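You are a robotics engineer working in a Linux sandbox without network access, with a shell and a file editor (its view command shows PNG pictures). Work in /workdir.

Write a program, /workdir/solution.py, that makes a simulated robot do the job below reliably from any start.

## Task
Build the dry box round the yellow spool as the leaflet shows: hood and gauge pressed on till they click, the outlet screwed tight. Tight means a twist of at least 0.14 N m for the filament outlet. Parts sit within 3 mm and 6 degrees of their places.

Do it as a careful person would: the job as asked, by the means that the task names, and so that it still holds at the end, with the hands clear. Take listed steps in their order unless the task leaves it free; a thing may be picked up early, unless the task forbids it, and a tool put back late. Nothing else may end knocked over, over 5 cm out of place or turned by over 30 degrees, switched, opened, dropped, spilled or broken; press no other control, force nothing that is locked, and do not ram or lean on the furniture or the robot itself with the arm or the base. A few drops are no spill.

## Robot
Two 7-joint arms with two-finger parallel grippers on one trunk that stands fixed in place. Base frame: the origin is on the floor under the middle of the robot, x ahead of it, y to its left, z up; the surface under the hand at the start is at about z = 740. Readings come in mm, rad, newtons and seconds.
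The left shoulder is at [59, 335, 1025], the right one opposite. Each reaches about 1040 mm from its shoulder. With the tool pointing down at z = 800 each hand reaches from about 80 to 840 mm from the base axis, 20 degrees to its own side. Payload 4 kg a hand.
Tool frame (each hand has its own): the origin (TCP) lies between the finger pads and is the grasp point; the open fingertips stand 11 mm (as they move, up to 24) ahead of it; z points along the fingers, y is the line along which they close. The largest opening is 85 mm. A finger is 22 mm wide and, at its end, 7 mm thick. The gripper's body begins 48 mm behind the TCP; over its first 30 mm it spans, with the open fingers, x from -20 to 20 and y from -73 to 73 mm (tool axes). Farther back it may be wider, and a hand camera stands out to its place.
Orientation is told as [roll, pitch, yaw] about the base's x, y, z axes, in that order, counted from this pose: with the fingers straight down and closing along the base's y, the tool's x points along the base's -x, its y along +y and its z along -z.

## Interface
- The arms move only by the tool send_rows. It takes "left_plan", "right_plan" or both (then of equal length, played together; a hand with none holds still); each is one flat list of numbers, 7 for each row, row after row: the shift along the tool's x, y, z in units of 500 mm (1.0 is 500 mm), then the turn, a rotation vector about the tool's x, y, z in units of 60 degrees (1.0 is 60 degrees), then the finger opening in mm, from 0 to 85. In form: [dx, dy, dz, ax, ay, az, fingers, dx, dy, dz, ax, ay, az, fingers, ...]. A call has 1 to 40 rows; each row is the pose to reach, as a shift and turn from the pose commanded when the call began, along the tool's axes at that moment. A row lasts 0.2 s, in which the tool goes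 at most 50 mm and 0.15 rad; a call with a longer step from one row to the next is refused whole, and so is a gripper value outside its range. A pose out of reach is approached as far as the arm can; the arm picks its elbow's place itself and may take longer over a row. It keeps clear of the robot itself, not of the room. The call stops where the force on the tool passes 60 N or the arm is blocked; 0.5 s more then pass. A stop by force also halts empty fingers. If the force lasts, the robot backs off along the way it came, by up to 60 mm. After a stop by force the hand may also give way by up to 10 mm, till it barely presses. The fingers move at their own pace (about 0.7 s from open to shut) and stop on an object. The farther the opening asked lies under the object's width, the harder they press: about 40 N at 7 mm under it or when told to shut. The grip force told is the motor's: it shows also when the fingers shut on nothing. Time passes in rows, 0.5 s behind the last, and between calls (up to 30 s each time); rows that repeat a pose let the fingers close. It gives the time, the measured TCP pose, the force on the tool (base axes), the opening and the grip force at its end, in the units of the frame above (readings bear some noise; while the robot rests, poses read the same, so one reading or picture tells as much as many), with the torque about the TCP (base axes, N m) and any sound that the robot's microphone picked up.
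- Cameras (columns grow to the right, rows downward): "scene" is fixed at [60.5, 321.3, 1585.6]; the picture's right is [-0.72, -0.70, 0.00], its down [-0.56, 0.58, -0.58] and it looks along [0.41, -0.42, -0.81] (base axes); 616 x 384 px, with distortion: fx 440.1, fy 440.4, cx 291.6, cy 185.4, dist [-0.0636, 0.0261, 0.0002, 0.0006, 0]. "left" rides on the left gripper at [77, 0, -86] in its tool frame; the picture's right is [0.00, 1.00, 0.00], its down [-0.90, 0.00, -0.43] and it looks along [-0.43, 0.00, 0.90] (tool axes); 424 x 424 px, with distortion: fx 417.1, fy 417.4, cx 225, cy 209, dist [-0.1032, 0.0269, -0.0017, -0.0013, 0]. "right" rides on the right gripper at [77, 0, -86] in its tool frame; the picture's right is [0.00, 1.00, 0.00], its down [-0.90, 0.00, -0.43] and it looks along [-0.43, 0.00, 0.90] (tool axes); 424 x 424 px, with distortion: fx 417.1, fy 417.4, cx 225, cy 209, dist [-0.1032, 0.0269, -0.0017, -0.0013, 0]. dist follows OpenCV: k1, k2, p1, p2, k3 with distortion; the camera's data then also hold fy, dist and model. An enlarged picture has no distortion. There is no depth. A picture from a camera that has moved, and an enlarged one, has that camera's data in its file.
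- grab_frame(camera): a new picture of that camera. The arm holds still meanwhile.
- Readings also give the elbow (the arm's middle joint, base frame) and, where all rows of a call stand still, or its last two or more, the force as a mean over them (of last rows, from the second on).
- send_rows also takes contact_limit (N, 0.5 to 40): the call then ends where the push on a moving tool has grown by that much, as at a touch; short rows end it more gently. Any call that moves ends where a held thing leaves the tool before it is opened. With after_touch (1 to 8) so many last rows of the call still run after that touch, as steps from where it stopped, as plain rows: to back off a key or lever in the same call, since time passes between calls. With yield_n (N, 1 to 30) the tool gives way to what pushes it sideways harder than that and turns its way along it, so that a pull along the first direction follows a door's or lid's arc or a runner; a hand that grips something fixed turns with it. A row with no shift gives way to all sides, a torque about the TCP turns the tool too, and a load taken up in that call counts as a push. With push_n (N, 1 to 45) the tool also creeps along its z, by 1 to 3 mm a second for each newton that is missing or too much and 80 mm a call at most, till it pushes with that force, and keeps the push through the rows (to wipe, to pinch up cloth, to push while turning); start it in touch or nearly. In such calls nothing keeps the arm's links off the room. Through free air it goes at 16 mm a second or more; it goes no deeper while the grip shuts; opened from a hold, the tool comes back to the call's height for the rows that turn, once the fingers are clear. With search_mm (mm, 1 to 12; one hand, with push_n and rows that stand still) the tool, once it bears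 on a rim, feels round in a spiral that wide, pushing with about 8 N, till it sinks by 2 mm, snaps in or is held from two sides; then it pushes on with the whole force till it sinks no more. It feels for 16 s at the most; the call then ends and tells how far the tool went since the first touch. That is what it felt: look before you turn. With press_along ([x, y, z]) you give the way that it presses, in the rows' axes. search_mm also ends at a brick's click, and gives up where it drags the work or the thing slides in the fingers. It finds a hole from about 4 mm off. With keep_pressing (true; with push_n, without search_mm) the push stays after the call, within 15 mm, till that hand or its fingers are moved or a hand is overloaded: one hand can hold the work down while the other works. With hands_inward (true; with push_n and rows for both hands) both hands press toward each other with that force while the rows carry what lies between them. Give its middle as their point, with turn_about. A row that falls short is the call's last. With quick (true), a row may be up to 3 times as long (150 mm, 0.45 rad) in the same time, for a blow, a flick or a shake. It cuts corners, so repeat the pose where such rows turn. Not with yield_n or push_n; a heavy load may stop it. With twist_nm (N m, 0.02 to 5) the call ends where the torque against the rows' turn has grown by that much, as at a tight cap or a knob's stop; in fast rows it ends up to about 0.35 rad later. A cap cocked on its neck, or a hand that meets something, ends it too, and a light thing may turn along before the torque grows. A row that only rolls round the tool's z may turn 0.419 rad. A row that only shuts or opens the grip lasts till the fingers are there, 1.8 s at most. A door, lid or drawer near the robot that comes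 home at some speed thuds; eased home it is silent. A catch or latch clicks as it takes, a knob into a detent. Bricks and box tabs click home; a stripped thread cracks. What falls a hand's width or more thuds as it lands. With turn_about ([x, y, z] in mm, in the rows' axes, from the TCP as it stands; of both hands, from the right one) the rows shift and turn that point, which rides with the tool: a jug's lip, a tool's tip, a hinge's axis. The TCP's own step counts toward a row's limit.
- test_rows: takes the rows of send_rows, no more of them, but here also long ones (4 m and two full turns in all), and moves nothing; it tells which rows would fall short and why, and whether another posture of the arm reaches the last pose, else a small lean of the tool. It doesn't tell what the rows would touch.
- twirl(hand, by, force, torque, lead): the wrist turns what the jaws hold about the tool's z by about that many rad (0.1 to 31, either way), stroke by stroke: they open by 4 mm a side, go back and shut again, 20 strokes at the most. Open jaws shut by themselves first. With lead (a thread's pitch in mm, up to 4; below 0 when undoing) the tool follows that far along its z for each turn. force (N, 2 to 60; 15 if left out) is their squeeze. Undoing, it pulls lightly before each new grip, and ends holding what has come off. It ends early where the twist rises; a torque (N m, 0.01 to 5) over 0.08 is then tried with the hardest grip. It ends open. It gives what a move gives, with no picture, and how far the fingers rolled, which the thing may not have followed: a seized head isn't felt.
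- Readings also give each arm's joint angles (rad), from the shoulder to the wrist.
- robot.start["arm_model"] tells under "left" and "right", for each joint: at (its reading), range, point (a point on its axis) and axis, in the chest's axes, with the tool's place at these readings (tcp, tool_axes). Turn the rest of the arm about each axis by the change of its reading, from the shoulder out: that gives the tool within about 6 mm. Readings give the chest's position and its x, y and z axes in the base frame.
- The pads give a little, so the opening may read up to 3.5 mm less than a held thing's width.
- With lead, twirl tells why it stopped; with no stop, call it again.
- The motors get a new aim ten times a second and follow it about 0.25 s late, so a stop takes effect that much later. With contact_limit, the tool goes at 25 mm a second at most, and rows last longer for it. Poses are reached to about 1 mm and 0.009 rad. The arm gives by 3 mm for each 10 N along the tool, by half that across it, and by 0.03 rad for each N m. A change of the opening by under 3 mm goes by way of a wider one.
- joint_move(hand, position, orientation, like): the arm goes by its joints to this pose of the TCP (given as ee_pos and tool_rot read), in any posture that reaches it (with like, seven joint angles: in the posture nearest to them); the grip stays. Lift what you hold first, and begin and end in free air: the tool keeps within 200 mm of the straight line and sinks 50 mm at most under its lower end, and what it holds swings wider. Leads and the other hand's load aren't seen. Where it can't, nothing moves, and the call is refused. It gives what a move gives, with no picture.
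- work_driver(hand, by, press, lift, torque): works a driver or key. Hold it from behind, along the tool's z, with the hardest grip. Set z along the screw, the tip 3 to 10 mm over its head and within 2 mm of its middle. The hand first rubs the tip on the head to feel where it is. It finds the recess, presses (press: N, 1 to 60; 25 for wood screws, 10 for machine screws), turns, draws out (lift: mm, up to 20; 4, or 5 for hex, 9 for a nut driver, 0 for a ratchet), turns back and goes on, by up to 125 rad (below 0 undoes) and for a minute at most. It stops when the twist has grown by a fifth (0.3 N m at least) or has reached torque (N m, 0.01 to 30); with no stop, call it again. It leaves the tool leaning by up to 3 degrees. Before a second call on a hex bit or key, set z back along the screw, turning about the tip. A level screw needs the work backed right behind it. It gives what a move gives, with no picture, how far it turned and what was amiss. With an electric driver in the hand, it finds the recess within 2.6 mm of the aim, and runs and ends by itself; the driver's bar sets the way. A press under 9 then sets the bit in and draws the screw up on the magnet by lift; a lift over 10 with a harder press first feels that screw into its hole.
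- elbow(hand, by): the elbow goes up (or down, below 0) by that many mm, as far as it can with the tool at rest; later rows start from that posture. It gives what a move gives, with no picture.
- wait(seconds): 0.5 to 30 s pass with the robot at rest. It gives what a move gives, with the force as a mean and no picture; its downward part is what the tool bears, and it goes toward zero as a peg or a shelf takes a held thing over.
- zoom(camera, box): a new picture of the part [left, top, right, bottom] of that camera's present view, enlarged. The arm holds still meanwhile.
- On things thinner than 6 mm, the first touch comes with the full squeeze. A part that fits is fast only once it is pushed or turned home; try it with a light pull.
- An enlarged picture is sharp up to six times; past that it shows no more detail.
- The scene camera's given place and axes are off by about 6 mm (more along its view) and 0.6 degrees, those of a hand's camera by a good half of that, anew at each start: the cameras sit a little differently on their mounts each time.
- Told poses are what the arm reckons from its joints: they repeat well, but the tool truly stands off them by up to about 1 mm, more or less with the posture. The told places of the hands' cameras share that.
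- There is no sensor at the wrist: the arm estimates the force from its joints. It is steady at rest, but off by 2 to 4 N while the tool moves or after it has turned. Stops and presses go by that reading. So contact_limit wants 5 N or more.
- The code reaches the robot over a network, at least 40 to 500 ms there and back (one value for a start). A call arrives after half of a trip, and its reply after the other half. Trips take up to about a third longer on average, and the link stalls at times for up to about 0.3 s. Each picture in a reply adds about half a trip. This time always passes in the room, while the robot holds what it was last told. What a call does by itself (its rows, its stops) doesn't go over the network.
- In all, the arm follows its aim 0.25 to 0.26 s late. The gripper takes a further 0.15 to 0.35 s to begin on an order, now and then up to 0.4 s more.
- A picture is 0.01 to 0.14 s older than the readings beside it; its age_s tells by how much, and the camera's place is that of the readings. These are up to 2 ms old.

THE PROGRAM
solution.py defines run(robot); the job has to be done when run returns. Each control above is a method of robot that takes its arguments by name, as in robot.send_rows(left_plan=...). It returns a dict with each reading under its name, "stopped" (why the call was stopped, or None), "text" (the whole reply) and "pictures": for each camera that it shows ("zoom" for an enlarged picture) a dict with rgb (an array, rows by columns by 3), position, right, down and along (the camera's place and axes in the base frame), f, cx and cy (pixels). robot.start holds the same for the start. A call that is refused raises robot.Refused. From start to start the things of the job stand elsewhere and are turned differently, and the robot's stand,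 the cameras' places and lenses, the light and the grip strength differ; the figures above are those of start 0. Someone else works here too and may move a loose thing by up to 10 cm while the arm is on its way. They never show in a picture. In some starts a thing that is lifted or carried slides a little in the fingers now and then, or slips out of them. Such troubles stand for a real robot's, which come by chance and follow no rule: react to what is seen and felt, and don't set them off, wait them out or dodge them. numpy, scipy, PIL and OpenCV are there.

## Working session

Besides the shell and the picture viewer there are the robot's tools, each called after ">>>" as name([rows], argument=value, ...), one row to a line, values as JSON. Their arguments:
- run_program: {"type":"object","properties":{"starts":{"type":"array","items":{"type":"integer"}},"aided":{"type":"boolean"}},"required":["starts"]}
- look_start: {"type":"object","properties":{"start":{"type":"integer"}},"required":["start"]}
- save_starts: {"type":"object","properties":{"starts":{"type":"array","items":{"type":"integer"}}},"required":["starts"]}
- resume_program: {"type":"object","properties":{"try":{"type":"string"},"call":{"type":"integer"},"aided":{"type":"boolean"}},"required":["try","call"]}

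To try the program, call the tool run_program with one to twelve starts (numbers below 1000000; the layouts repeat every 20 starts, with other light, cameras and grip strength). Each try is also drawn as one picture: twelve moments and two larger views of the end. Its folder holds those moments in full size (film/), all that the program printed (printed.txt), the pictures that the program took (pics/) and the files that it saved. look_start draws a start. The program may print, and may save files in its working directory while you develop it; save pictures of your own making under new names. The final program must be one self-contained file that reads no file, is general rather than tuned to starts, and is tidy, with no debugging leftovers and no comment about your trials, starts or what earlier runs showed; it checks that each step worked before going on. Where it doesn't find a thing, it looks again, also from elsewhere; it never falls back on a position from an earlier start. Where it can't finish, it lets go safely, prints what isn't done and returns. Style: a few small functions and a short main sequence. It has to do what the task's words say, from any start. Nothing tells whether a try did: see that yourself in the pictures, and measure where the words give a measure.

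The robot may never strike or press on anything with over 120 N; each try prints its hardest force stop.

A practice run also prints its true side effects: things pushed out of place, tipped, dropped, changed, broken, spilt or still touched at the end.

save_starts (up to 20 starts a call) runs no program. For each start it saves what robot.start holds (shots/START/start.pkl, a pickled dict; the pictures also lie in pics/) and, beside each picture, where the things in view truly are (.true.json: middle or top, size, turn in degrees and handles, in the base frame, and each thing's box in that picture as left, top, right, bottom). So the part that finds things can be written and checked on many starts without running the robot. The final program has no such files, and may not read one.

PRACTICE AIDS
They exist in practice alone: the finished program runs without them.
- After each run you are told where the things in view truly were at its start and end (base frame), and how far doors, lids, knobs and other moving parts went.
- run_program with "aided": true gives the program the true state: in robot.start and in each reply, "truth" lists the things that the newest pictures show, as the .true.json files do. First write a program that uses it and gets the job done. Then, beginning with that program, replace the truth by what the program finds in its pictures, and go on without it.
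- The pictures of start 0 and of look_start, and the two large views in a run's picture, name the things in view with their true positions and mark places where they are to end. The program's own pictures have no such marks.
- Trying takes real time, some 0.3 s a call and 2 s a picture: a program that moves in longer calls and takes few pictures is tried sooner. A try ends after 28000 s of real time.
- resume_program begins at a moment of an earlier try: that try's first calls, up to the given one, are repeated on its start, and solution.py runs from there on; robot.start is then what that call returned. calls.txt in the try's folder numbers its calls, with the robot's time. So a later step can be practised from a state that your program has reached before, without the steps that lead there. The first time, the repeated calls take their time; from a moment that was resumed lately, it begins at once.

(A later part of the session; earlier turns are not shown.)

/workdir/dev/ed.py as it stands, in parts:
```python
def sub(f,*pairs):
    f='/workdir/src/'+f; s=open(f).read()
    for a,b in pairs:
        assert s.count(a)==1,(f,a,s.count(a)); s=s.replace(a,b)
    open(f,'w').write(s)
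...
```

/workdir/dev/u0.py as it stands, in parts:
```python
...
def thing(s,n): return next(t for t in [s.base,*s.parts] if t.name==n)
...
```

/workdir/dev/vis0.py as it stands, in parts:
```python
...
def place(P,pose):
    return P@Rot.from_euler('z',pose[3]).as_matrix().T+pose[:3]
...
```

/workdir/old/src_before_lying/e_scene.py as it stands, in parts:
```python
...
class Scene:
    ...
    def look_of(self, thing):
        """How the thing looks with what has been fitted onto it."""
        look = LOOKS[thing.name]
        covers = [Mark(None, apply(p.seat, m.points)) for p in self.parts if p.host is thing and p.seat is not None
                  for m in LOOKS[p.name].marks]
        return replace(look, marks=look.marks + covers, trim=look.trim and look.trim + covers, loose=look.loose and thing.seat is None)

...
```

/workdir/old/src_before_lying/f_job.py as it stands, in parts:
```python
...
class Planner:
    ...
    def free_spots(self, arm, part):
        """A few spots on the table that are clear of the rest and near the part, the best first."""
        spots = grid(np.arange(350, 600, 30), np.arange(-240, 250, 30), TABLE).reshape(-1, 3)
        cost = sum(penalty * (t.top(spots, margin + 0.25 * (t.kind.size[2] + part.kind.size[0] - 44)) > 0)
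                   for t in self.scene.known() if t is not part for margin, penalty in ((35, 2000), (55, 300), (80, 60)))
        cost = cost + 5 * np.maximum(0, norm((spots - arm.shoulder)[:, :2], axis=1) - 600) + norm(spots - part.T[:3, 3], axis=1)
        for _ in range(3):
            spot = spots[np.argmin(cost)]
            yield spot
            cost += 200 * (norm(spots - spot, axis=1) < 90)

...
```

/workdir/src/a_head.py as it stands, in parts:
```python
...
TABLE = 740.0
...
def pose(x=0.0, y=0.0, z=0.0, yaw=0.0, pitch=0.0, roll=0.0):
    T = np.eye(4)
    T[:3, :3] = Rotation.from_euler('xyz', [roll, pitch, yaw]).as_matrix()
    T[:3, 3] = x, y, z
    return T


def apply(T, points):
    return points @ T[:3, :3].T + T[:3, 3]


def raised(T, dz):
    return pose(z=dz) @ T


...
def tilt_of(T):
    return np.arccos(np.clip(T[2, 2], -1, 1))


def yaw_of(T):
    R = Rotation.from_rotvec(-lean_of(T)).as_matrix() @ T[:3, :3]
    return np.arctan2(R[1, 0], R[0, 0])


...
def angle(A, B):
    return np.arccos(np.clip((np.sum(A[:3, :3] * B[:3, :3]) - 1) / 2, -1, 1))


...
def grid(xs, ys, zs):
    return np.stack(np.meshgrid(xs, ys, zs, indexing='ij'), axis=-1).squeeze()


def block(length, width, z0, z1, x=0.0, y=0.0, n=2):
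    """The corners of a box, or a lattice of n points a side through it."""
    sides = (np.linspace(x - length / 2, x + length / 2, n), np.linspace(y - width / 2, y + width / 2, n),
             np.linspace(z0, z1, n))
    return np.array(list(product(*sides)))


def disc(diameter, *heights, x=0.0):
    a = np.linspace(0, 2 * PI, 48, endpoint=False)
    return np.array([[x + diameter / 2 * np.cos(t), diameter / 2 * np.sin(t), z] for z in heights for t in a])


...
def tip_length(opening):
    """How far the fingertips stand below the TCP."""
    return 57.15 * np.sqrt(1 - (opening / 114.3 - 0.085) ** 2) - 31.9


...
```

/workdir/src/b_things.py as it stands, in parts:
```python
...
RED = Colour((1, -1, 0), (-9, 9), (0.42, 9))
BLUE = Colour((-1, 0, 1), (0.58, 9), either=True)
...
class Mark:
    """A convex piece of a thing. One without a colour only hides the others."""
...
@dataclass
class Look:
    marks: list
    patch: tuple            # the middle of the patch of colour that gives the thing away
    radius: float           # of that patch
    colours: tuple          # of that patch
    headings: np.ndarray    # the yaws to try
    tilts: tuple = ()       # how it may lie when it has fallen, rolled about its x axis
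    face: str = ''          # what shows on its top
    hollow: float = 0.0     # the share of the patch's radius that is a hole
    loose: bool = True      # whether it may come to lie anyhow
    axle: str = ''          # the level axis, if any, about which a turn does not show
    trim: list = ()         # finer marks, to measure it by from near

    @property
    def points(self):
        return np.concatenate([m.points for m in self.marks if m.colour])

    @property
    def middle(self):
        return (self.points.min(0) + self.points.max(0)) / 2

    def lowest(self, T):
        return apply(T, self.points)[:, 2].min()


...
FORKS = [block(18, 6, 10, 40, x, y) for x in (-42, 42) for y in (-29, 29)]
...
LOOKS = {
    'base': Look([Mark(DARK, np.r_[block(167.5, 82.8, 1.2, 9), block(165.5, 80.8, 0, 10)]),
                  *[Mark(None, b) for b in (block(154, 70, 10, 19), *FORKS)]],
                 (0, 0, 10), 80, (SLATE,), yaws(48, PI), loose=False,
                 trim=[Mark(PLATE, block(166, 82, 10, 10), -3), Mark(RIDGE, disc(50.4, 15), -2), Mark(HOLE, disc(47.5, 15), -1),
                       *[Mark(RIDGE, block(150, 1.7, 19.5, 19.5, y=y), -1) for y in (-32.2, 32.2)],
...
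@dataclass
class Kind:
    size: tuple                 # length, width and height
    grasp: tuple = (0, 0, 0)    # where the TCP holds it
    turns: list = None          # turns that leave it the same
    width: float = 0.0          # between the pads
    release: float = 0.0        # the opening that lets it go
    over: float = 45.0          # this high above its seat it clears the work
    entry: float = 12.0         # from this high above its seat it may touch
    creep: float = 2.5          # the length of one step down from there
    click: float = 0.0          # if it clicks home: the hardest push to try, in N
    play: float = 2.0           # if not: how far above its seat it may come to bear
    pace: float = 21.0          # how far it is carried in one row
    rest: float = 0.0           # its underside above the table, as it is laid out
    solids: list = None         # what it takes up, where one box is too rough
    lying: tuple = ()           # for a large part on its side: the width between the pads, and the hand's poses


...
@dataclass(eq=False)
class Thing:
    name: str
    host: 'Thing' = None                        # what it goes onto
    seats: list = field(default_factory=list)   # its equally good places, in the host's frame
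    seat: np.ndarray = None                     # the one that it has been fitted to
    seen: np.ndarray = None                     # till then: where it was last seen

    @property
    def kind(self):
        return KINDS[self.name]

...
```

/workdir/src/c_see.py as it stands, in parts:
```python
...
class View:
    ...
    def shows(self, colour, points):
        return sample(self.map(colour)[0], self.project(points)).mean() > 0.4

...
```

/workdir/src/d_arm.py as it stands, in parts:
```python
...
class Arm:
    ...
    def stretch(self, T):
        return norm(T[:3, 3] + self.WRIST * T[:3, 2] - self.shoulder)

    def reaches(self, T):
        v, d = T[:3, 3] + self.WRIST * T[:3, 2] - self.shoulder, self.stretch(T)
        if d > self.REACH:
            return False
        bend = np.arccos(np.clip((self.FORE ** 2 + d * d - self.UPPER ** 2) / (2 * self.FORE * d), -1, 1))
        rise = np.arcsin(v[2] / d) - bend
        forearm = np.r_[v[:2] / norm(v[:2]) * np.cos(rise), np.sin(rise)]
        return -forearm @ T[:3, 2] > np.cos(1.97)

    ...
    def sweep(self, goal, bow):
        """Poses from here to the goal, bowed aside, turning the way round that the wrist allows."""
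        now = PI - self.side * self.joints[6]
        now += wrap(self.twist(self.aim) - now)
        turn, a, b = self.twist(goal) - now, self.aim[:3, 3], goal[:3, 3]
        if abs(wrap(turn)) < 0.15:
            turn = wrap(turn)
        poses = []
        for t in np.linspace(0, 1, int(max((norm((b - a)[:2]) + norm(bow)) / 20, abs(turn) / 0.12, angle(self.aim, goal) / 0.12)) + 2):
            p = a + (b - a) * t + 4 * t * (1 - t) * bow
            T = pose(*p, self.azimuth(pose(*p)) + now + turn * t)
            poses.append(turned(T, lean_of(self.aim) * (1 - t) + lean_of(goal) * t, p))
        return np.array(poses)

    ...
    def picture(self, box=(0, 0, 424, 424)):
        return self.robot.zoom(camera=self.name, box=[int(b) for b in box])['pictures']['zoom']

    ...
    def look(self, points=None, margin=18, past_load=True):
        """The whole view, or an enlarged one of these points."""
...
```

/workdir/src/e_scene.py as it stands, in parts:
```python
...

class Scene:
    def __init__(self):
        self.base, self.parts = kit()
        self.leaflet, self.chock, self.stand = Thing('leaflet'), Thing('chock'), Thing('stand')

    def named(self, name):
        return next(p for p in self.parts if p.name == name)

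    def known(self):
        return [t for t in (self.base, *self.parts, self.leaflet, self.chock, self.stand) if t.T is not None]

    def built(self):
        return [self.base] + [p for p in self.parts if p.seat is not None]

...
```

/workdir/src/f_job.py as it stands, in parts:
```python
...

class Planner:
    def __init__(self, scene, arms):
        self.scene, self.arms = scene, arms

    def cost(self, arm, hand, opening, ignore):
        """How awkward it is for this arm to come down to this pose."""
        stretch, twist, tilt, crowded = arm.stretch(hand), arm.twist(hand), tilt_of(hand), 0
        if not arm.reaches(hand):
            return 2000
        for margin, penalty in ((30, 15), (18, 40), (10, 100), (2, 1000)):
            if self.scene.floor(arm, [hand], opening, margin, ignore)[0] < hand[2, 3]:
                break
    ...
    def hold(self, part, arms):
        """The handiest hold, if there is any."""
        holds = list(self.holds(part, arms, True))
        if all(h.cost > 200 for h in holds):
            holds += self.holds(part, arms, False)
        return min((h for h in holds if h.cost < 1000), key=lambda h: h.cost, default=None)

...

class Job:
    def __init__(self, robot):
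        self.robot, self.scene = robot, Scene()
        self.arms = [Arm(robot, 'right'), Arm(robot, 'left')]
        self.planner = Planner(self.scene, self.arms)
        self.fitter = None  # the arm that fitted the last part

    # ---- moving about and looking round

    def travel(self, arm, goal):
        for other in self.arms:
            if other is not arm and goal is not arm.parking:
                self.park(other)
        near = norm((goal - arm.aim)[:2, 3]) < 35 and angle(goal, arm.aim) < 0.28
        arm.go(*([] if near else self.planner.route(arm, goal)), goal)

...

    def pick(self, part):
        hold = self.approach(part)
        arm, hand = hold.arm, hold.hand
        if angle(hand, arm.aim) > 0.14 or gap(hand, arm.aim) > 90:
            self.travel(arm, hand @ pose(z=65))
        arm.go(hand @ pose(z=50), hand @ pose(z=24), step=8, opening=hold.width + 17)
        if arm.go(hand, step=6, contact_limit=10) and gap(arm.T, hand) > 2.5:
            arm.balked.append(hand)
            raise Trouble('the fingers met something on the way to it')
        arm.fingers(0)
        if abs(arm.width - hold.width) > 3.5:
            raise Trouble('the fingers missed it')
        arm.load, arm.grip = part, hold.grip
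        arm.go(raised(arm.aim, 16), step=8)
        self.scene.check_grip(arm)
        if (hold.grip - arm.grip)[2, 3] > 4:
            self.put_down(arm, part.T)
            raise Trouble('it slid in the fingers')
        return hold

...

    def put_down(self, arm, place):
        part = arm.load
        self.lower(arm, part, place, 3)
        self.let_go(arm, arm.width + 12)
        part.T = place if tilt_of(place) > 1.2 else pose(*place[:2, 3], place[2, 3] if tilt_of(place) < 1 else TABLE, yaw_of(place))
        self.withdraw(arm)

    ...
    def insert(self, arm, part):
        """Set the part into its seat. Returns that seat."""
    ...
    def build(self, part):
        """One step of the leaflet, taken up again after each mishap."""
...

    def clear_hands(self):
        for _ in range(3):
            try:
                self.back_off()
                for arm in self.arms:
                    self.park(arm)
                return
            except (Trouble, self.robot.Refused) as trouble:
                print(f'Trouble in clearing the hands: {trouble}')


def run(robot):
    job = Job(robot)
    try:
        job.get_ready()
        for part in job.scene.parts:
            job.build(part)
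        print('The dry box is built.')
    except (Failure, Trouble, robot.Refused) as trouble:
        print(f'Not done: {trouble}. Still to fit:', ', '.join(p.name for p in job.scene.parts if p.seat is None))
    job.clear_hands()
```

View /tmp/m.png

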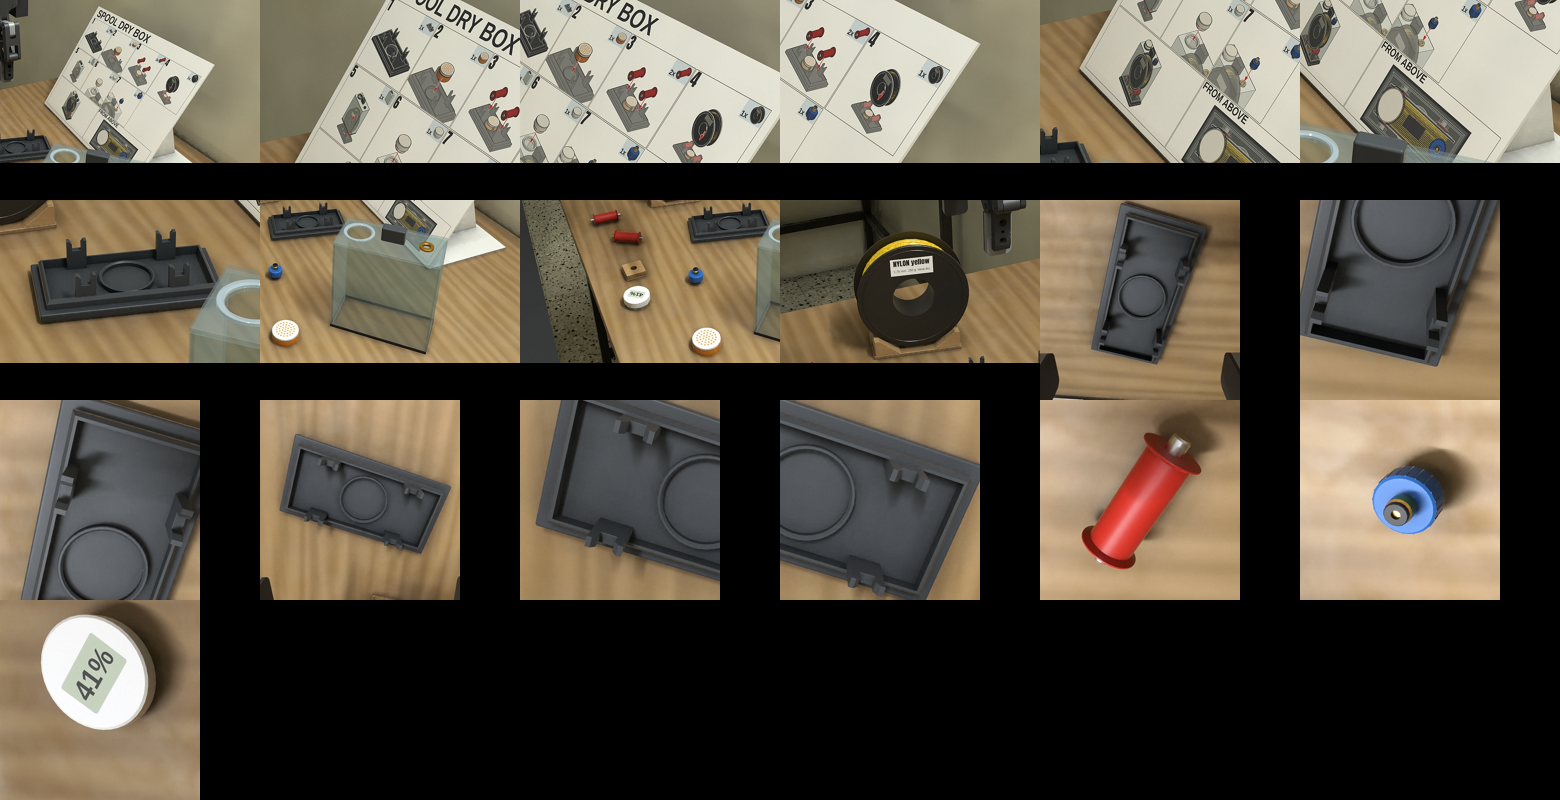

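```bash
cd /workdir; awk 'length($0)>128 {print FILENAME": "$0}' src/[a-f]_*.py
```

```text
src/a_head.py:     return fingers + [block(42, 124 + opening / 4, 48, 95, n=n), block(26, 60, 82, 122, 43, n=n), block(40, 40, 76, 120, -80, n=n),
src/b_things.py:                        *[Mark(RIDGE, block(1.7, 66, 19.5, 19.5, x), -1) for x in (-74.1, 74.1)], *[Mark(None, b) for b in FORKS]]),
src/b_things.py:                     *[Mark(None, wheel(8, 13, 25 * s, 32 * s)) for s in (-1, 1)]], (0, 0, 13), 25, (RED,), yaws(18, PI), axle='x'),
src/b_things.py:                    Mark(YELLOW, wheel(122.3, 70, -20, 20, axis='y'))], (0, 0, 90), 55, (YELLOW,), yaws(36, PI), (PI / 2,), axle='y'),
src/c_see.py:             return self.shows(colour, apply(T, disc(7, tip))) and (not 0.22 < steep < 0.75 or self.shows(BLUE, apply(T, disc(3, root))))
src/c_see.py:     """Fit a thing at rest: on the level where it is thought to be, or else free in height and tilt. Returns likeness and pose."""
src/d_arm.py:         for t in np.linspace(0, 1, int(max((norm((b - a)[:2]) + norm(bow)) / 20, abs(turn) / 0.12, angle(self.aim, goal) / 0.12)) + 2):
src/e_scene.py:         return replace(look, marks=look.marks + covers, trim=look.trim and look.trim + covers, loose=look.loose and thing.seat is None)
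src/e_scene.py:         """Whether what shows at this place is neither a drawing on the leaflet, nor within the base's plate, nor a part like it."""
src/e_scene.py:         alike = [p for p in self.parts if p is not thing and p.T is not None and LOOKS[p.name].radius == LOOKS[thing.name].radius
src/f_job.py:         spots, (length, _, height) = grid(np.arange(350, 600, 30), np.arange(-240, 250, 30), TABLE).reshape(-1, 3), part.kind.size
src/f_job.py:             ways = [(pose(0, 0, 13 if tilt < 2.3 else kind.size[2] - 13, yaw, s * (tilt - lean)) @ pose(z=tip_length(width) - 3.5), width)
src/f_job.py:             astray = bow and any(arm.stretch(T) < 290 or T[0, 3] < 230 or T[1, 3] > 300 or not arm.reaches(T) for T in way[3:-3])
src/f_job.py:         options = [(self.cost(arm, raised(H, dz), arm.width, self.scene.built()) + dz, raised(H, dz)) for H, dz in zip(views, lifts)]
src/f_job.py:         part.T = place if tilt_of(place) > 1.2 else pose(*place[:2, 3], place[2, 3] if tilt_of(place) < 1 else TABLE, yaw_of(place))
src/f_job.py:         """Run the outlet in by quarter turns, which keep the fingers off the hood's handle, then tighten it little by little."""
```

```bash
cd /workdir; python - <<'EOF'
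import sys; sys.path.insert(0,'dev')
from ed import sub
sub('a_head.py',
("""    return fingers + [block(42, 124 + opening / 4, 48, 95, n=n), block(26, 60, 82, 122, 43, n=n), block(40, 40, 76, 120, -80, n=n),
                      disc(82, *np.linspace(90, 320, n)), block(44, 98, 142, 180, -60, n=n)]""",
"""    return fingers + [block(42, 124 + opening / 4, 48, 95, n=n), block(26, 60, 82, 122, 43, n=n),
                      block(40, 40, 76, 120, -80, n=n), disc(82, *np.linspace(90, 320, n)), block(44, 98, 142, 180, -60, n=n)]"""))
sub('b_things.py',
("""for x in (-74.1, 74.1)], *[Mark(None, b) for b in FORKS]]),""", """for x in (-74.1, 74.1)],
                       *[Mark(None, b) for b in FORKS]]),"""),
("""for s in (-1, 1)]], (0, 0, 13), 25, (RED,)""", """for s in (-1, 1)]],
                   (0, 0, 13), 25, (RED,)"""),
("""axis='y'))], (0, 0, 90), 55""", """axis='y'))],
                  (0, 0, 90), 55"""),
("class Look:\n", 'class Look:\n    """What a thing is known by in a picture."""\n'),
("class Kind:\n", 'class Kind:\n    """The size of a thing, and how it is held and fitted."""\n'),
("class Thing:\n", 'class Thing:\n    """Something on the table, loose or fitted."""\n'))
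sub('c_see.py',
("""            return self.shows(colour, apply(T, disc(7, tip))) and (not 0.22 < steep < 0.75 or self.shows(BLUE, apply(T, disc(3, root))))
""", """            hidden = not 0.22 < steep < 0.75 or self.shows(BLUE, apply(T, disc(3, root)))
            return hidden and self.shows(colour, apply(T, disc(7, tip)))
"""),
("""Fit a thing at rest: on the level where it is thought to be, or else free in height and tilt. Returns""", """Fit a thing at rest: on its supposed level, or else free in height and tilt. Returns"""))
sub('d_arm.py',
("""        poses = []
        for t in np.linspace(0, 1, int(max((norm((b - a)[:2]) + norm(bow)) / 20, abs(turn) / 0.12, angle(self.aim, goal) / 0.12)) + 2):
""", """        steps, poses = max((norm((b - a)[:2]) + norm(bow)) / 20, abs(turn) / 0.12, angle(self.aim, goal) / 0.12), []
        for t in np.linspace(0, 1, int(steps) + 2):
"""),
("    def reaches(self, T):\n", '    def reaches(self, T):\n        """Whether the arm is long enough for this pose, and its wrist bends far enough."""\n'))
sub('e_scene.py',
("class Scene:\n", 'class Scene:\n    """The things on the table, and the means to find and measure them."""\n\n'),
("""        return replace(look, marks=look.marks + covers, trim=look.trim and look.trim + covers, loose=look.loose and thing.seat is None)
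""", """        return replace(look, marks=look.marks + covers, trim=look.trim and look.trim + covers,
                       loose=look.loose and thing.seat is None)
"""),
("""Whether what shows at this place is neither a drawing on the leaflet, nor within the base's plate, nor a part like it.""",
 """Whether what shows here is neither a drawing on the leaflet, nor within the base's plate, nor a part like it."""),
("""        alike = [p for p in self.parts if p is not thing and p.T is not None and LOOKS[p.name].radius == LOOKS[thing.name].radius
                 and LOOKS[p.name].colours[0] == LOOKS[thing.name].colours[0]]
""", """        look = LOOKS[thing.name]
        alike = [p for p in self.parts if p is not thing and p.T is not None
                 and (LOOKS[p.name].radius, LOOKS[p.name].colours[0]) == (look.radius, look.colours[0])]
"""))
sub('f_job.py',
("class Planner:\n", 'class Planner:\n    """Weighs the ways to hold, carry and set a part against each other."""\n\n'),
("class Job:\n", 'class Job:\n    """The steps of the build."""\n\n'),
("""        spots, (length, _, height) = grid(np.arange(350, 600, 30), np.arange(-240, 250, 30), TABLE).reshape(-1, 3), part.kind.size
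""", """        spots = grid(np.arange(350, 600, 30), np.arange(-240, 250, 30), TABLE).reshape(-1, 3)
        length, _, height = part.kind.size
"""),
("""            ways = [(pose(0, 0, 13 if tilt < 2.3 else kind.size[2] - 13, yaw, s * (tilt - lean)) @ pose(z=tip_length(width) - 3.5), width)
""", """            height = 13 if tilt < 2.3 else kind.size[2] - 13
            ways = [(pose(0, 0, height, yaw, s * (tilt - lean)) @ pose(z=tip_length(width) - 3.5), width)
"""),
("""            astray = bow and any(arm.stretch(T) < 290 or T[0, 3] < 230 or T[1, 3] > 300 or not arm.reaches(T) for T in way[3:-3])
""", """            astray = bow and any(arm.stretch(T) < 290 or T[0, 3] < 230 or T[1, 3] > 300 or not arm.reaches(T)
                                 for T in way[3:-3])
"""),
("""        options = [(self.cost(arm, raised(H, dz), arm.width, self.scene.built()) + dz, raised(H, dz)) for H, dz in zip(views, lifts)]
""", """        views = [raised(H, dz) for H, dz in zip(views, lifts)]
        options = [(self.cost(arm, H, arm.width, self.scene.built()) + dz, H) for H, dz in zip(views, lifts)]
"""),
("""    def put_down(self, arm, place):
        part = arm.load
""", '''    def put_down(self, arm, place):
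        """Lower the part in the hand onto the table and leave it there."""
        part, tilt = arm.load, tilt_of(place)
'''),
("""        part.T = place if tilt_of(place) > 1.2 else pose(*place[:2, 3], place[2, 3] if tilt_of(place) < 1 else TABLE, yaw_of(place))
""", """        part.T = place if tilt > 1.2 else pose(*place[:2, 3], place[2, 3] if tilt < 1 else TABLE, yaw_of(place))
"""),
("""Run the outlet in by quarter turns, which keep the fingers off the hood's handle, then tighten it little by little.""",
 """Run the outlet in by quarter turns, which keep the fingers off the hood's handle, then tighten it bit by bit."""),
("    def travel(self, arm, goal):\n", '    def travel(self, arm, goal):\n        """Bring the hand to the goal, with the other arm out of the way."""\n'),
("    def pick(self, part):\n", '    def pick(self, part):\n        """Take the part, lift it a little and make sure of the grip. Returns the hold."""\n'),
("    def clear_hands(self):\n", '    def clear_hands(self):\n        """Let go of everything and bring both arms to the side."""\n'),
("def run(robot):\n", 'def run(robot):\n    """Look over the table, fit the parts one after another, and clear the hands."""\n'))
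EOF
./mk.sh z_log.py
```

```text
1380 ../solution.py
```

>>> run_program(starts=[141,142,143,144,145,146,147,149,150,151,152,153], aided=true)

```text
start 141: the program ran to its end; ended at 704 s after 327 calls; force stops 0; side effects: none; picture: runs/059_start141/film.png
truly, at the start (base frame, mm): dry box base middle [433.0, -3.0, 760.0], turned -98.0 degrees; spool roller middle [349.0, 153.0, 753.0], turned -79.0 degrees; spool roller middle [352.0, 285.0, 753.0], turned -95.0 degrees; desiccant pod middle [432.0, -282.0, 749.0], turned -86.0 degrees; small filament spool middle [590.0, 191.0, 817.0], turned -13.0 degrees; dry box hood middle [550.0, -147.0, 840.0], turned 93.0 degrees; humidity gauge middle [345.0, -260.0, 749.0], turned -96.0 degrees; filament outlet middle [335.0, 48.0, 754.0], turned 71.0 degrees; dry box leaflet middle [813.0, -95.0, 873.0], turned -93.0 degrees; spool chock middle [590.0, 191.0, 753.0], turned -13.0 degrees; outlet stand middle [325.0, -30.0, 747.0], turned -90.0 degrees; red motor lead middle [449.0, -450.0, 743.0]; red plug middle [325.0, -424.0, 746.0], turned 90.0 degrees
truly, at the end (base frame, mm): dry box base middle [433.0, -2.0, 760.0], turned -98.0 degrees; spool roller middle [440.0, 39.0, 774.0], turned -98.0 degrees; spool roller middle [428.0, -44.0, 774.0], turned 82.0 degrees; desiccant pod middle [433.0, -2.0, 759.0], turned -51.0 degrees; small filament spool middle [434.0, -3.0, 841.0], turned -98.0 degrees; dry box hood middle [433.0, -2.0, 850.0], turned 82.0 degrees; humidity gauge middle [426.0, -52.0, 931.0], turned -73.0 degrees; filament outlet middle [441.0, 51.0, 936.0], turned 174.0 degrees; red plug middle [325.0, -476.0, 746.0], turned 90.0 degrees; green plug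 middle [361.0, -620.0, 746.0], turned 0.0 degrees; red motor lead middle [449.0, -450.0, 743.0]; red plug middle [325.0, -424.0, 746.0], turned 90.0 degrees; green plug middle [309.0, -620.0, 746.0], turned 0.0 degrees; stepper driver unit middle [460.0, -715.0, 757.0], turned -90.0 degrees; green motor lead middle [335.0, -744.0, 743.0]; motor test rig middle [560.0, -715.0, 776.0], turned -90.0 degrees
Trouble with the pod: stopped in row 22 (right hand): the held thing left the tool
Trouble with the pod: no hand can take it
The dry box is built.
real 950 pics 84

start 142: the program ran to its end; ended at 1082 s after 467 calls; force stops 0; side effects: db cup was pushed out of place; picture: runs/059_start142/film.png
truly, at the start (base frame, mm): dry box base middle [519.0, -28.0, 760.0], turned -93.0 degrees; spool roller middle [365.0, 57.0, 753.0], turned -106.0 degrees; spool roller middle [524.0, 233.0, 753.0], turned -63.0 degrees; desiccant pod middle [669.0, -35.0, 749.0], turned -88.0 degrees; small filament spool middle [595.0, 138.0, 817.0], turned -18.0 degrees; dry box hood middle [514.0, -245.0, 840.0], turned -100.0 degrees; humidity gauge middle [410.0, -263.0, 749.0], turned -172.0 degrees; filament outlet middle [433.0, -17.0, 754.0], turned -174.0 degrees; spool chock middle [595.0, 138.0, 753.0], turned -18.0 degrees; outlet stand middle [375.0, -80.0, 747.0], turned -90.0 degrees; dry box leaflet middle [844.0, -42.0, 873.0], turned -83.0 degrees; red plug middle [375.0, -474.0, 746.0], turned 90.0 degrees; red motor lead middle [499.0, -500.0, 743.0]; red plug middle [375.0, -526.0, 746.0], turned 90.0 degrees
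truly, at the end (base frame, mm): spool roller middle [521.0, 14.0, 774.0], turned 87.0 degrees; small filament spool middle [520.0, -28.0, 842.0], turned -93.0 degrees; dry box hood middle [519.0, -29.0, 850.0], turned -93.0 degrees; filament outlet middle [517.0, -82.0, 936.0], turned 162.0 degrees; red plug middle [375.0, -526.0, 746.0], turned 90.0 degrees; red plug middle [375.0, -474.0, 746.0], turned 90.0 degrees; red motor lead middle [499.0, -500.0, 743.0]; green plug middle [359.0, -670.0, 746.0], turned 0.0 degrees; green plug middle [411.0, -670.0, 746.0], turned 0.0 degrees; stepper driver unit middle [510.0, -765.0, 757.0], turned -90.0 degrees
Trouble with the roller: stopped in row 1 (left hand): the held thing left the tool
Trouble with the hood: stopped in row 12 (right hand): the held thing left the tool
Trouble with the hood: the right hand fell short
Trouble with the hood: it slid in the fingers
Trouble with the hood: the fingers missed it
The dry box is built.
real 1419 pics 133

start 143: the program ran to its end; ended at 785 s after 361 calls; force stops 0; side effects: none; picture: runs/059_start143/film.png
truly, at the start (base frame, mm): dry box base middle [605.0, -83.0, 760.0], turned -78.0 degrees; spool roller middle [357.0, 205.0, 753.0], turned -128.0 degrees; spool roller middle [454.0, 196.0, 753.0], turned -100.0 degrees; desiccant pod middle [501.0, 112.0, 749.0], turned 90.0 degrees; small filament spool middle [554.0, 290.0, 817.0], turned -6.0 degrees; dry box hood middle [484.0, -151.0, 840.0], turned 87.0 degrees; humidity gauge middle [363.0, -163.0, 749.0], turned -130.0 degrees; filament outlet middle [439.0, 316.0, 754.0], turned -119.0 degrees; spool chock middle [554.0, 290.0, 753.0], turned -6.0 degrees; red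 motor lead middle [499.0, -400.0, 743.0]; red plug middle [375.0, -374.0, 746.0], turned 90.0 degrees; outlet stand middle [375.0, 20.0, 747.0], turned -90.0 degrees; dry box leaflet middle [828.0, -30.0, 873.0], turned -101.0 degrees
truly, at the end (base frame, mm): dry box base middle [605.0, -83.0, 760.0], turned -78.0 degrees; spool roller middle [597.0, -42.0, 774.0], turned 102.0 degrees; spool roller middle [614.0, -125.0, 774.0], turned 102.0 degrees; desiccant pod middle [606.0, -84.0, 759.0], turned -30.0 degrees; small filament spool middle [605.0, -83.0, 841.0], turned -78.0 degrees; dry box hood middle [605.0, -83.0, 850.0], turned 101.0 degrees; humidity gauge middle [615.0, -132.0, 931.0], turned -149.0 degrees; filament outlet middle [595.0, -30.0, 936.0], turned -118.0 degrees; green plug middle [359.0, -569.0, 746.0], turned 0.0 degrees; green plug middle [411.0, -569.0, 746.0], turned 0.0 degrees; red plug middle [375.0, -426.0, 746.0], turned 90.0 degrees; red plug middle [375.0, -374.0, 746.0], turned 90.0 degrees; stepper driver unit middle [510.0, -665.0, 757.0], turned -90.0 degrees; red motor lead middle [499.0, -400.0, 743.0]; green motor lead middle [385.0, -694.0, 743.0]; motor test rig middle [610.0, -665.0, 776.0], turned -90.0 degrees
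Trouble with the pod: the fingers missed it
Trouble with the roller: stopped in row 23 (right hand): the held thing left the tool
Trouble with the hood: it slid in the fingers
The dry box is built.
real 1030 pics 89

start 144: the program ran to its end; ended at 1026 s after 457 calls; force stops 0; side effects: none; picture: runs/059_start144/film.png
truly, at the start (base frame, mm): dry box base middle [551.0, 28.0, 760.0], turned 165.0 degrees; spool roller middle [342.0, 73.0, 753.0], turned -122.0 degrees; spool roller middle [320.0, 165.0, 753.0], turned -93.0 degrees; desiccant pod middle [378.0, -250.0, 749.0], turned 117.0 degrees; small filament spool middle [485.0, 197.0, 817.0], turned -11.0 degrees; dry box hood middle [539.0, -293.0, 840.0], turned -48.0 degrees; humidity gauge middle [308.0, -108.0, 749.0], turned 142.0 degrees; filament outlet middle [421.0, -101.0, 754.0], turned -47.0 degrees; spool chock middle [485.0, 197.0, 753.0], turned -11.0 degrees; outlet stand middle [325.0, -30.0, 747.0], turned -90.0 degrees; dry box leaflet middle [808.0, -9.0, 873.0], turned -94.0 degrees; red motor lead middle [449.0, -450.0, 743.0]; red plug middle [325.0, -424.0, 746.0], turned 90.0 degrees
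truly, at the end (base frame, mm): dry box base middle [548.0, 26.0, 760.0], turned 163.0 degrees; small filament spool middle [588.0, 137.0, 764.0], turned -15.0 degrees; dry box hood middle [548.0, 26.0, 850.0], turned 163.0 degrees; humidity gauge middle [596.0, 11.0, 931.0], turned 163.0 degrees; filament outlet middle [497.0, 42.0, 936.0], turned -23.0 degrees; red plug middle [325.0, -476.0, 746.0], turned 90.0 degrees; green plug middle [361.0, -619.0, 746.0], turned 0.0 degrees; red motor lead middle [449.0, -450.0, 743.0]; red plug middle [325.0, -424.0, 746.0], turned 90.0 degrees; green plug middle [309.0, -619.0, 746.0], turned 0.0 degrees; stepper driver unit middle [460.0, -715.0, 757.0], turned -90.0 degrees; green motor lead middle [335.0, -744.0, 743.0]; motor test rig middle [560.0, -715.0, 776.0], turned -90.0 degrees
Trouble with the hood: it does not go into its place
Trouble with the hood: it slid in the fingers
Trouble with the hood: stopped in row 12 (right hand): the held thing left the tool
Trouble with the gauge: the fingers met something on the way to it
Trouble with the gauge: stopped in row 16 (left hand): the held thing left the tool
The dry box is built.
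real 1302 pics 117

start 145: the program ran to its end; ended at 756 s after 296 calls; force stops 0; side effects: none; picture: runs/059_start145/film.png
truly, at the start (base frame, mm): dry box base middle [588.0, -30.0, 760.0], turned 81.0 degrees; spool roller middle [355.0, 73.0, 753.0], turned -125.0 degrees; spool roller middle [469.0, 128.0, 753.0], turned -65.0 degrees; desiccant pod middle [451.0, 36.0, 749.0], turned -152.0 degrees; small filament spool middle [578.0, 248.0, 817.0], turned -30.0 degrees; dry box hood middle [640.0, -319.0, 840.0], turned 114.0 degrees; humidity gauge middle [362.0, -270.0, 749.0], turned 61.0 degrees; filament outlet middle [434.0, -300.0, 754.0], turned 166.0 degrees; spool chock middle [578.0, 248.0, 753.0], turned -30.0 degrees; outlet stand middle [325.0, -30.0, 747.0], turned -90.0 degrees; dry box leaflet middle [800.0, 41.0, 873.0], turned -82.0 degrees
truly, at the end (base frame, mm): dry box base middle [588.0, -30.0, 760.0], turned 81.0 degrees; spool roller middle [595.0, 12.0, 774.0], turned -99.0 degrees; spool roller middle [581.0, -72.0, 774.0], turned -99.0 degrees; desiccant pod middle [588.0, -30.0, 759.0], turned -116.0 degrees; small filament spool middle [588.0, -30.0, 842.0], turned -99.0 degrees; dry box hood middle [588.0, -30.0, 850.0], turned -99.0 degrees; humidity gauge middle [596.0, 19.0, 931.0], turned 89.0 degrees; filament outlet middle [579.0, -83.0, 936.0], turned -79.0 degrees; red plug middle [325.0, -476.0, 746.0], turned 90.0 degrees; green plug middle [361.0, -619.0, 746.0], turned 0.0 degrees; red plug middle [325.0, -424.0, 746.0], turned 90.0 degrees; red motor lead middle [449.0, -450.0, 743.0]; green plug middle [309.0, -619.0, 746.0], turned 0.0 degrees; stepper driver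 unit middle [460.0, -715.0, 757.0], turned -90.0 degrees; green motor lead middle [335.0, -744.0, 743.0]; motor test rig middle [560.0, -715.0, 776.0], turned -90.0 degrees
The dry box is built.
real 1021 pics 76

start 146: the program ran to its end; ended at 652 s after 330 calls; force stops 0; side effects: none; picture: runs/059_start146/film.png
truly, at the start (base frame, mm): dry box base middle [504.0, 13.0, 760.0], turned -71.0 degrees; spool roller middle [387.0, 232.0, 753.0], turned -67.0 degrees; spool roller middle [314.0, 307.0, 753.0], turned -111.0 degrees; desiccant pod middle [379.0, 89.0, 749.0], turned 29.0 degrees; small filament spool middle [515.0, 300.0, 817.0], turned -47.0 degrees; dry box hood middle [366.0, -137.0, 840.0], turned -93.0 degrees; humidity gauge middle [274.0, -70.0, 749.0], turned 150.0 degrees; filament outlet middle [453.0, -189.0, 754.0], turned -57.0 degrees; spool chock middle [515.0, 300.0, 753.0], turned -47.0 degrees; dry box leaflet middle [748.0, 134.0, 873.0], turned -96.0 degrees; outlet stand middle [275.0, 20.0, 747.0], turned -90.0 degrees; red motor lead middle [399.0, -400.0, 743.0]; red plug middle [275.0, -374.0, 746.0], turned 90.0 degrees
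truly, at the end (base frame, mm): spool roller middle [492.0, 53.0, 774.0], turned -71.0 degrees; small filament spool middle [506.0, 13.0, 842.0], turned -71.0 degrees; dry box hood middle [505.0, 12.0, 850.0], turned -71.0 degrees; filament outlet middle [522.0, -39.0, 936.0], turned -19.0 degrees; green plug middle [311.0, -570.0, 746.0], turned 0.0 degrees; stepper driver unit middle [410.0, -665.0, 757.0], turned -90.0 degrees; red motor lead middle [399.0, -400.0, 743.0]; green plug middle [259.0, -570.0, 746.0], turned 0.0 degrees; red plug middle [275.0, -426.0, 746.0], turned 90.0 degrees; motor test rig middle [510.0, -665.0, 776.0], turned -90.0 degrees; red plug middle [275.0, -374.0, 746.0], turned 90.0 degrees; green motor lead middle [285.0, -694.0, 743.0]; spool chock middle [515.0, 300.0, 753.0], turned -47.0 degrees
Trouble with the pod: the fingers missed it
Trouble with the pod: stopped in row 9 (left hand): the held thing left the tool
The dry box is built.
real 891 pics 96

start 147: the program ran to its end; ended at 676 s after 312 calls; force stops 0; side effects: none; picture: runs/059_start147/film.png
truly, at the start (base frame, mm): dry box base middle [551.0, 34.0, 760.0], turned -83.0 degrees; spool roller middle [417.0, 112.0, 753.0], turned -98.0 degrees; spool roller middle [527.0, 297.0, 753.0], turned -106.0 degrees; desiccant pod middle [650.0, -162.0, 749.0], turned -143.0 degrees; small filament spool middle [641.0, 253.0, 817.0], turned -52.0 degrees; dry box hood middle [608.0, -283.0, 840.0], turned -150.0 degrees; humidity gauge middle [436.0, 36.0, 749.0], turned -45.0 degrees; filament outlet middle [673.0, -77.0, 754.0], turned 126.0 degrees; outlet stand middle [425.0, -30.0, 747.0], turned -90.0 degrees; spool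 chock middle [641.0, 253.0, 753.0], turned -52.0 degrees
truly, at the end (base frame, mm): dry box base middle [552.0, 34.0, 760.0], turned -83.0 degrees; spool roller middle [558.0, -8.0, 774.0], turned -83.0 degrees; spool roller middle [547.0, 76.0, 774.0], turned -83.0 degrees; desiccant pod middle [552.0, 34.0, 759.0], turned -165.0 degrees; small filament spool middle [553.0, 34.0, 842.0], turned -83.0 degrees; dry box hood middle [552.0, 34.0, 850.0], turned -83.0 degrees; humidity gauge middle [546.0, 84.0, 931.0], turned 1.0 degrees; filament outlet middle [558.0, -20.0, 936.0], turned -11.0 degrees; red plug middle [425.0, -476.0, 746.0], turned 90.0 degrees; green plug middle [409.0, -620.0, 746.0], turned 0.0 degrees; red plug middle [425.0, -424.0, 746.0], turned 90.0 degrees; green plug middle [461.0, -620.0, 746.0], turned 0.0 degrees; red motor lead middle [549.0, -450.0, 743.0]; green motor lead middle [435.0, -744.0, 743.0]; stepper driver unit middle [560.0, -715.0, 757.0], turned -90.0 degrees
The dry box is built.
real 883 pics 81

start 149: the program ran to its end; ended at 591 s after 285 calls; force stops 0; side effects: none; picture: runs/059_start149/film.png
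truly, at the start (base frame, mm): dry box base middle [393.0, -50.0, 760.0], turned -93.0 degrees; spool roller middle [406.0, 112.0, 753.0], turned -104.0 degrees; spool roller middle [286.0, 203.0, 753.0], turned -86.0 degrees; desiccant pod middle [524.0, -39.0, 749.0], turned 110.0 degrees; small filament spool middle [478.0, 202.0, 817.0], turned -22.0 degrees; dry box hood middle [505.0, -314.0, 840.0], turned 25.0 degrees; humidity gauge middle [303.0, -196.0, 749.0], turned 102.0 degrees; filament outlet middle [490.0, -127.0, 754.0], turned -94.0 degrees; spool chock middle [478.0, 202.0, 753.0], turned -22.0 degrees; dry box leaflet middle [762.0, 58.0, 873.0], turned -88.0 degrees; outlet stand middle [275.0, -80.0, 747.0], turned -90.0 degrees; red motor lead middle [399.0, -500.0, 743.0]
truly, at the end (base frame, mm): dry box base middle [393.0, -49.0, 760.0], turned -93.0 degrees; spool roller middle [391.0, -92.0, 774.0], turned -93.0 degrees; spool roller middle [395.0, -7.0, 774.0], turned -93.0 degrees; desiccant pod middle [392.0, -50.0, 759.0], turned 93.0 degrees; small filament spool middle [394.0, -49.0, 841.0], turned -93.0 degrees; dry box hood middle [393.0, -49.0, 850.0], turned 87.0 degrees; humidity gauge middle [390.0, -99.0, 931.0], turned 116.0 degrees; filament outlet middle [395.0, 5.0, 936.0], turned -74.0 degrees; red motor lead middle [399.0, -500.0, 743.0]; red plug middle [275.0, -526.0, 746.0], turned 90.0 degrees; red plug middle [275.0, -474.0, 746.0], turned 90.0 degrees; green plug middle [311.0, -669.0, 746.0], turned 0.0 degrees; green plug middle [259.0, -669.0, 746.0], turned 0.0 degrees; stepper driver unit middle [410.0, -765.0, 757.0], turned -90.0 degrees; motor test rig middle [510.0, -765.0, 776.0], turned -90.0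 degrees
The dry box is built.
real 796 pics 70

start 150: the program ran to its end; ended at 625 s after 313 calls; force stops 0; side effects: none; picture: runs/059_start150/film.png
truly, at the start (base frame, mm): dry box base middle [459.0, -67.0, 760.0], turned 2.0 degrees; spool roller middle [319.0, 151.0, 753.0], turned -57.0 degrees; spool roller middle [323.0, 243.0, 753.0], turned -58.0 degrees; desiccant pod middle [305.0, -290.0, 749.0], turned -68.0 degrees; small filament spool middle [485.0, 208.0, 817.0], turned -28.0 degrees; dry box hood middle [535.0, -284.0, 840.0], turned 46.0 degrees; humidity gauge middle [357.0, 34.0, 749.0], turned -63.0 degrees; filament outlet middle [482.0, 79.0, 754.0], turned 79.0 degrees; spool chock middle [485.0, 208.0, 753.0], turned -28.0 degrees; outlet stand middle [275.0, -30.0, 747.0], turned -90.0 degrees; dry box leaflet middle [768.0, -28.0, 873.0], turned -92.0 degrees
truly, at the end (base frame, mm): dry box base middle [459.0, -67.0, 760.0], turned 2.0 degrees; spool roller middle [416.0, -69.0, 774.0], turned 2.0 degrees; spool roller middle [501.0, -65.0, 774.0], turned 2.0 degrees; desiccant pod middle [459.0, -67.0, 759.0], turned 20.0 degrees; small filament spool middle [459.0, -67.0, 841.0], turned -178.0 degrees; dry box hood middle [459.0, -67.0, 850.0], turned -178.0 degrees; filament outlet middle [505.0, -134.0, 753.0], turned 16.0 degrees; red motor lead middle [399.0, -450.0, 743.0]; red plug middle [275.0, -476.0, 746.0], turned 90.0 degrees; green plug middle [311.0, -620.0, 746.0], turned 0.0 degrees; red plug middle [275.0, -424.0, 746.0], turned 90.0 degrees; green plug middle [259.0, -620.0, 746.0], turned 0.0 degrees; stepper driver unit middle [410.0, -715.0, 757.0], turned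 -90.0 degrees; motor test rig middle [510.0, -715.0, 776.0], turned -90.0 degrees; green motor lead middle [285.0, -744.0, 743.0]
Trouble with the spool: stopped in row 13 (left hand): the held thing left the tool
Trouble with the outlet: no hand can take it
Trouble with the outlet: no hand can take it
Trouble with the outlet: no hand can take it
Trouble with the outlet: no hand can take it
Trouble with the outlet: no hand can take it
Trouble with the outlet: no hand can take it
Trouble with the outlet: no hand can take it
Not done: the outlet could not be fitted. Still to fit: outlet
real 835 pics 106

start 151: the program ran to its end; ended at 632 s after 300 calls; force stops 0; side effects: none; picture: runs/059_start151/film.png
truly, at the start (base frame, mm): dry box base middle [542.0, 90.0, 760.0], turned 140.0 degrees; spool roller middle [312.0, 90.0, 753.0], turned -106.0 degrees; spool roller middle [318.0, 288.0, 753.0], turned -122.0 degrees; desiccant pod middle [361.0, -93.0, 749.0], turned 147.0 degrees; small filament spool middle [483.0, 300.0, 817.0], turned -34.0 degrees; dry box hood middle [328.0, -242.0, 840.0], turned 88.0 degrees; humidity gauge middle [557.0, -144.0, 749.0], turned -168.0 degrees; filament outlet middle [296.0, -55.0, 754.0], turned -139.0 degrees; spool chock middle [483.0, 300.0, 753.0], turned -34.0 degrees; outlet stand middle [325.0, 20.0, 747.0], turned -90.0 degrees; dry box leaflet middle [775.0, 97.0, 873.0], turned -93.0 degrees; red motor lead middle [449.0, -400.0, 743.0]; red plug middle [325.0, -374.0, 746.0], turned 90.0 degrees; red plug middle [325.0, -426.0, 746.0], turned 90.0 degrees
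truly, at the end (base frame, mm): dry box base middle [543.0, 88.0, 760.0], turned 140.0 degrees; spool roller middle [576.0, 61.0, 774.0], turned 140.0 degrees; small filament spool middle [543.0, 89.0, 841.0], turned -40.0 degrees; dry box hood middle [543.0, 88.0, 850.0], turned 140.0 degrees; filament outlet middle [502.0, 123.0, 936.0], turned -8.0 degrees; green plug middle [361.0, -570.0, 746.0], turned 0.0 degrees; green plug middle [309.0, -570.0, 746.0], turned 0.0 degrees; red plug middle [325.0, -426.0, 746.0], turned 90.0 degrees; stepper driver unit middle [460.0, -665.0, 757.0], turned -90.0 degrees; red motor lead middle [449.0, -400.0, 743.0]; green motor lead middle [335.0, -694.0, 743.0]; motor test rig middle [560.0, -665.0, 776.0], turned -90.0 degrees; spool chock middle [483.0, 300.0, 753.0], turned -34.0 degrees
Trouble with the roller: stopped in row 1 (left hand): the held thing left the tool
The dry box is built.
real 834 pics 75

start 152: the program ran to its end; ended at 627 s after 320 calls; force stops 0; side effects: none; picture: runs/059_start152/film.png
truly, at the start (base frame, mm): dry box base middle [571.0, -3.0, 760.0], turned -6.0 degrees; spool roller middle [374.0, -5.0, 753.0], turned -63.0 degrees; spool roller middle [385.0, 132.0, 753.0], turned -63.0 degrees; desiccant pod middle [386.0, -188.0, 749.0], turned 145.0 degrees; small filament spool middle [596.0, 201.0, 817.0], turned -20.0 degrees; dry box hood middle [585.0, -231.0, 840.0], turned -156.0 degrees; humidity gauge middle [361.0, -299.0, 749.0], turned -4.0 degrees; filament outlet middle [530.0, -90.0, 754.0], turned 154.0 degrees; spool chock middle [596.0, 201.0, 753.0], turned -20.0 degrees; outlet stand middle [375.0, -80.0, 747.0], turned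 -90.0 degrees; dry box leaflet middle [820.0, 4.0, 873.0], turned -93.0 degrees; red motor lead middle [499.0, -500.0, 743.0]; red plug middle [375.0, -474.0, 746.0], turned 90.0 degrees
truly, at the end (base frame, mm): dry box base middle [570.0, -3.0, 760.0], turned -6.0 degrees; spool roller middle [528.0, 1.0, 774.0], turned -6.0 degrees; spool roller middle [612.0, -7.0, 774.0], turned 174.0 degrees; small filament spool middle [570.0, -3.0, 841.0], turned -6.0 degrees; dry box hood middle [570.0, -3.0, 850.0], turned 174.0 degrees; humidity gauge middle [620.0, -9.0, 931.0], turned 22.0 degrees; filament outlet middle [517.0, 3.0, 936.0], turned -85.0 degrees; red plug middle [375.0, -526.0, 746.0], turned 90.0 degrees; red plug middle [375.0, -474.0, 746.0], turned 90.0 degrees; red motor lead middle [499.0, -500.0, 743.0]; green plug middle [359.0, -670.0, 746.0], turned 0.0 degrees; green plug middle [411.0, -670.0, 746.0], turned 0.0 degrees; stepper driver unit middle [510.0, -765.0, 757.0], turned -90.0 degrees
Trouble with the roller: the fingers missed it
The dry box is built.
real 878 pics 79

start 153: the program ran to its end; ended at 592 s after 282 calls; force stops 0; side effects: none; picture: runs/059_start153/film.png
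truly, at the start (base frame, mm): dry box base middle [566.0, -167.0, 760.0], turned 108.0 degrees; spool roller middle [396.0, 124.0, 753.0], turned -96.0 degrees; spool roller middle [304.0, 148.0, 753.0], turned -78.0 degrees; desiccant pod middle [423.0, -121.0, 749.0], turned -57.0 degrees; small filament spool middle [592.0, 144.0, 817.0], turned -15.0 degrees; dry box hood middle [438.0, -376.0, 840.0], turned -82.0 degrees; humidity gauge middle [534.0, -1.0, 749.0], turned 35.0 degrees; filament outlet middle [344.0, 61.0, 754.0], turned 13.0 degrees; outlet stand middle [325.0, -80.0, 747.0], turned -90.0 degrees; spool chock middle [592.0, 144.0, 753.0], turned -15.0 degrees; red motor lead middle [449.0, -500.0, 743.0]; red plug middle [325.0, -474.0, 746.0], turned 90.0 degrees; dry box leaflet middle [805.0, 13.0, 873.0], turned -97.0 degrees; red plug middle [325.0, -526.0, 746.0], turned 90.0 degrees
truly, at the end (base frame, mm): spool roller middle [579.0, -207.0, 774.0], turned -72.0 degrees; small filament spool middle [567.0, -167.0, 841.0], turned -72.0 degrees; dry box hood middle [566.0, -167.0, 850.0], turned -72.0 degrees; humidity gauge middle [551.0, -120.0, 931.0], turned 26.0 degrees; filament outlet middle [583.0, -218.0, 936.0], turned 19.0 degrees; red plug middle [325.0, -526.0, 746.0], turned 90.0 degrees; red plug middle [325.0, -474.0, 746.0], turned 90.0 degrees; red motor lead middle [449.0, -500.0, 743.0]; green plug middle [361.0, -669.0, 746.0], turned 0.0 degrees; green plug middle [309.0, -669.0, 746.0], turned 0.0 degrees; stepper driver unit middle [460.0, -765.0, 757.0], turned -90.0 degrees
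The dry box is built.
real 786 pics 69
```

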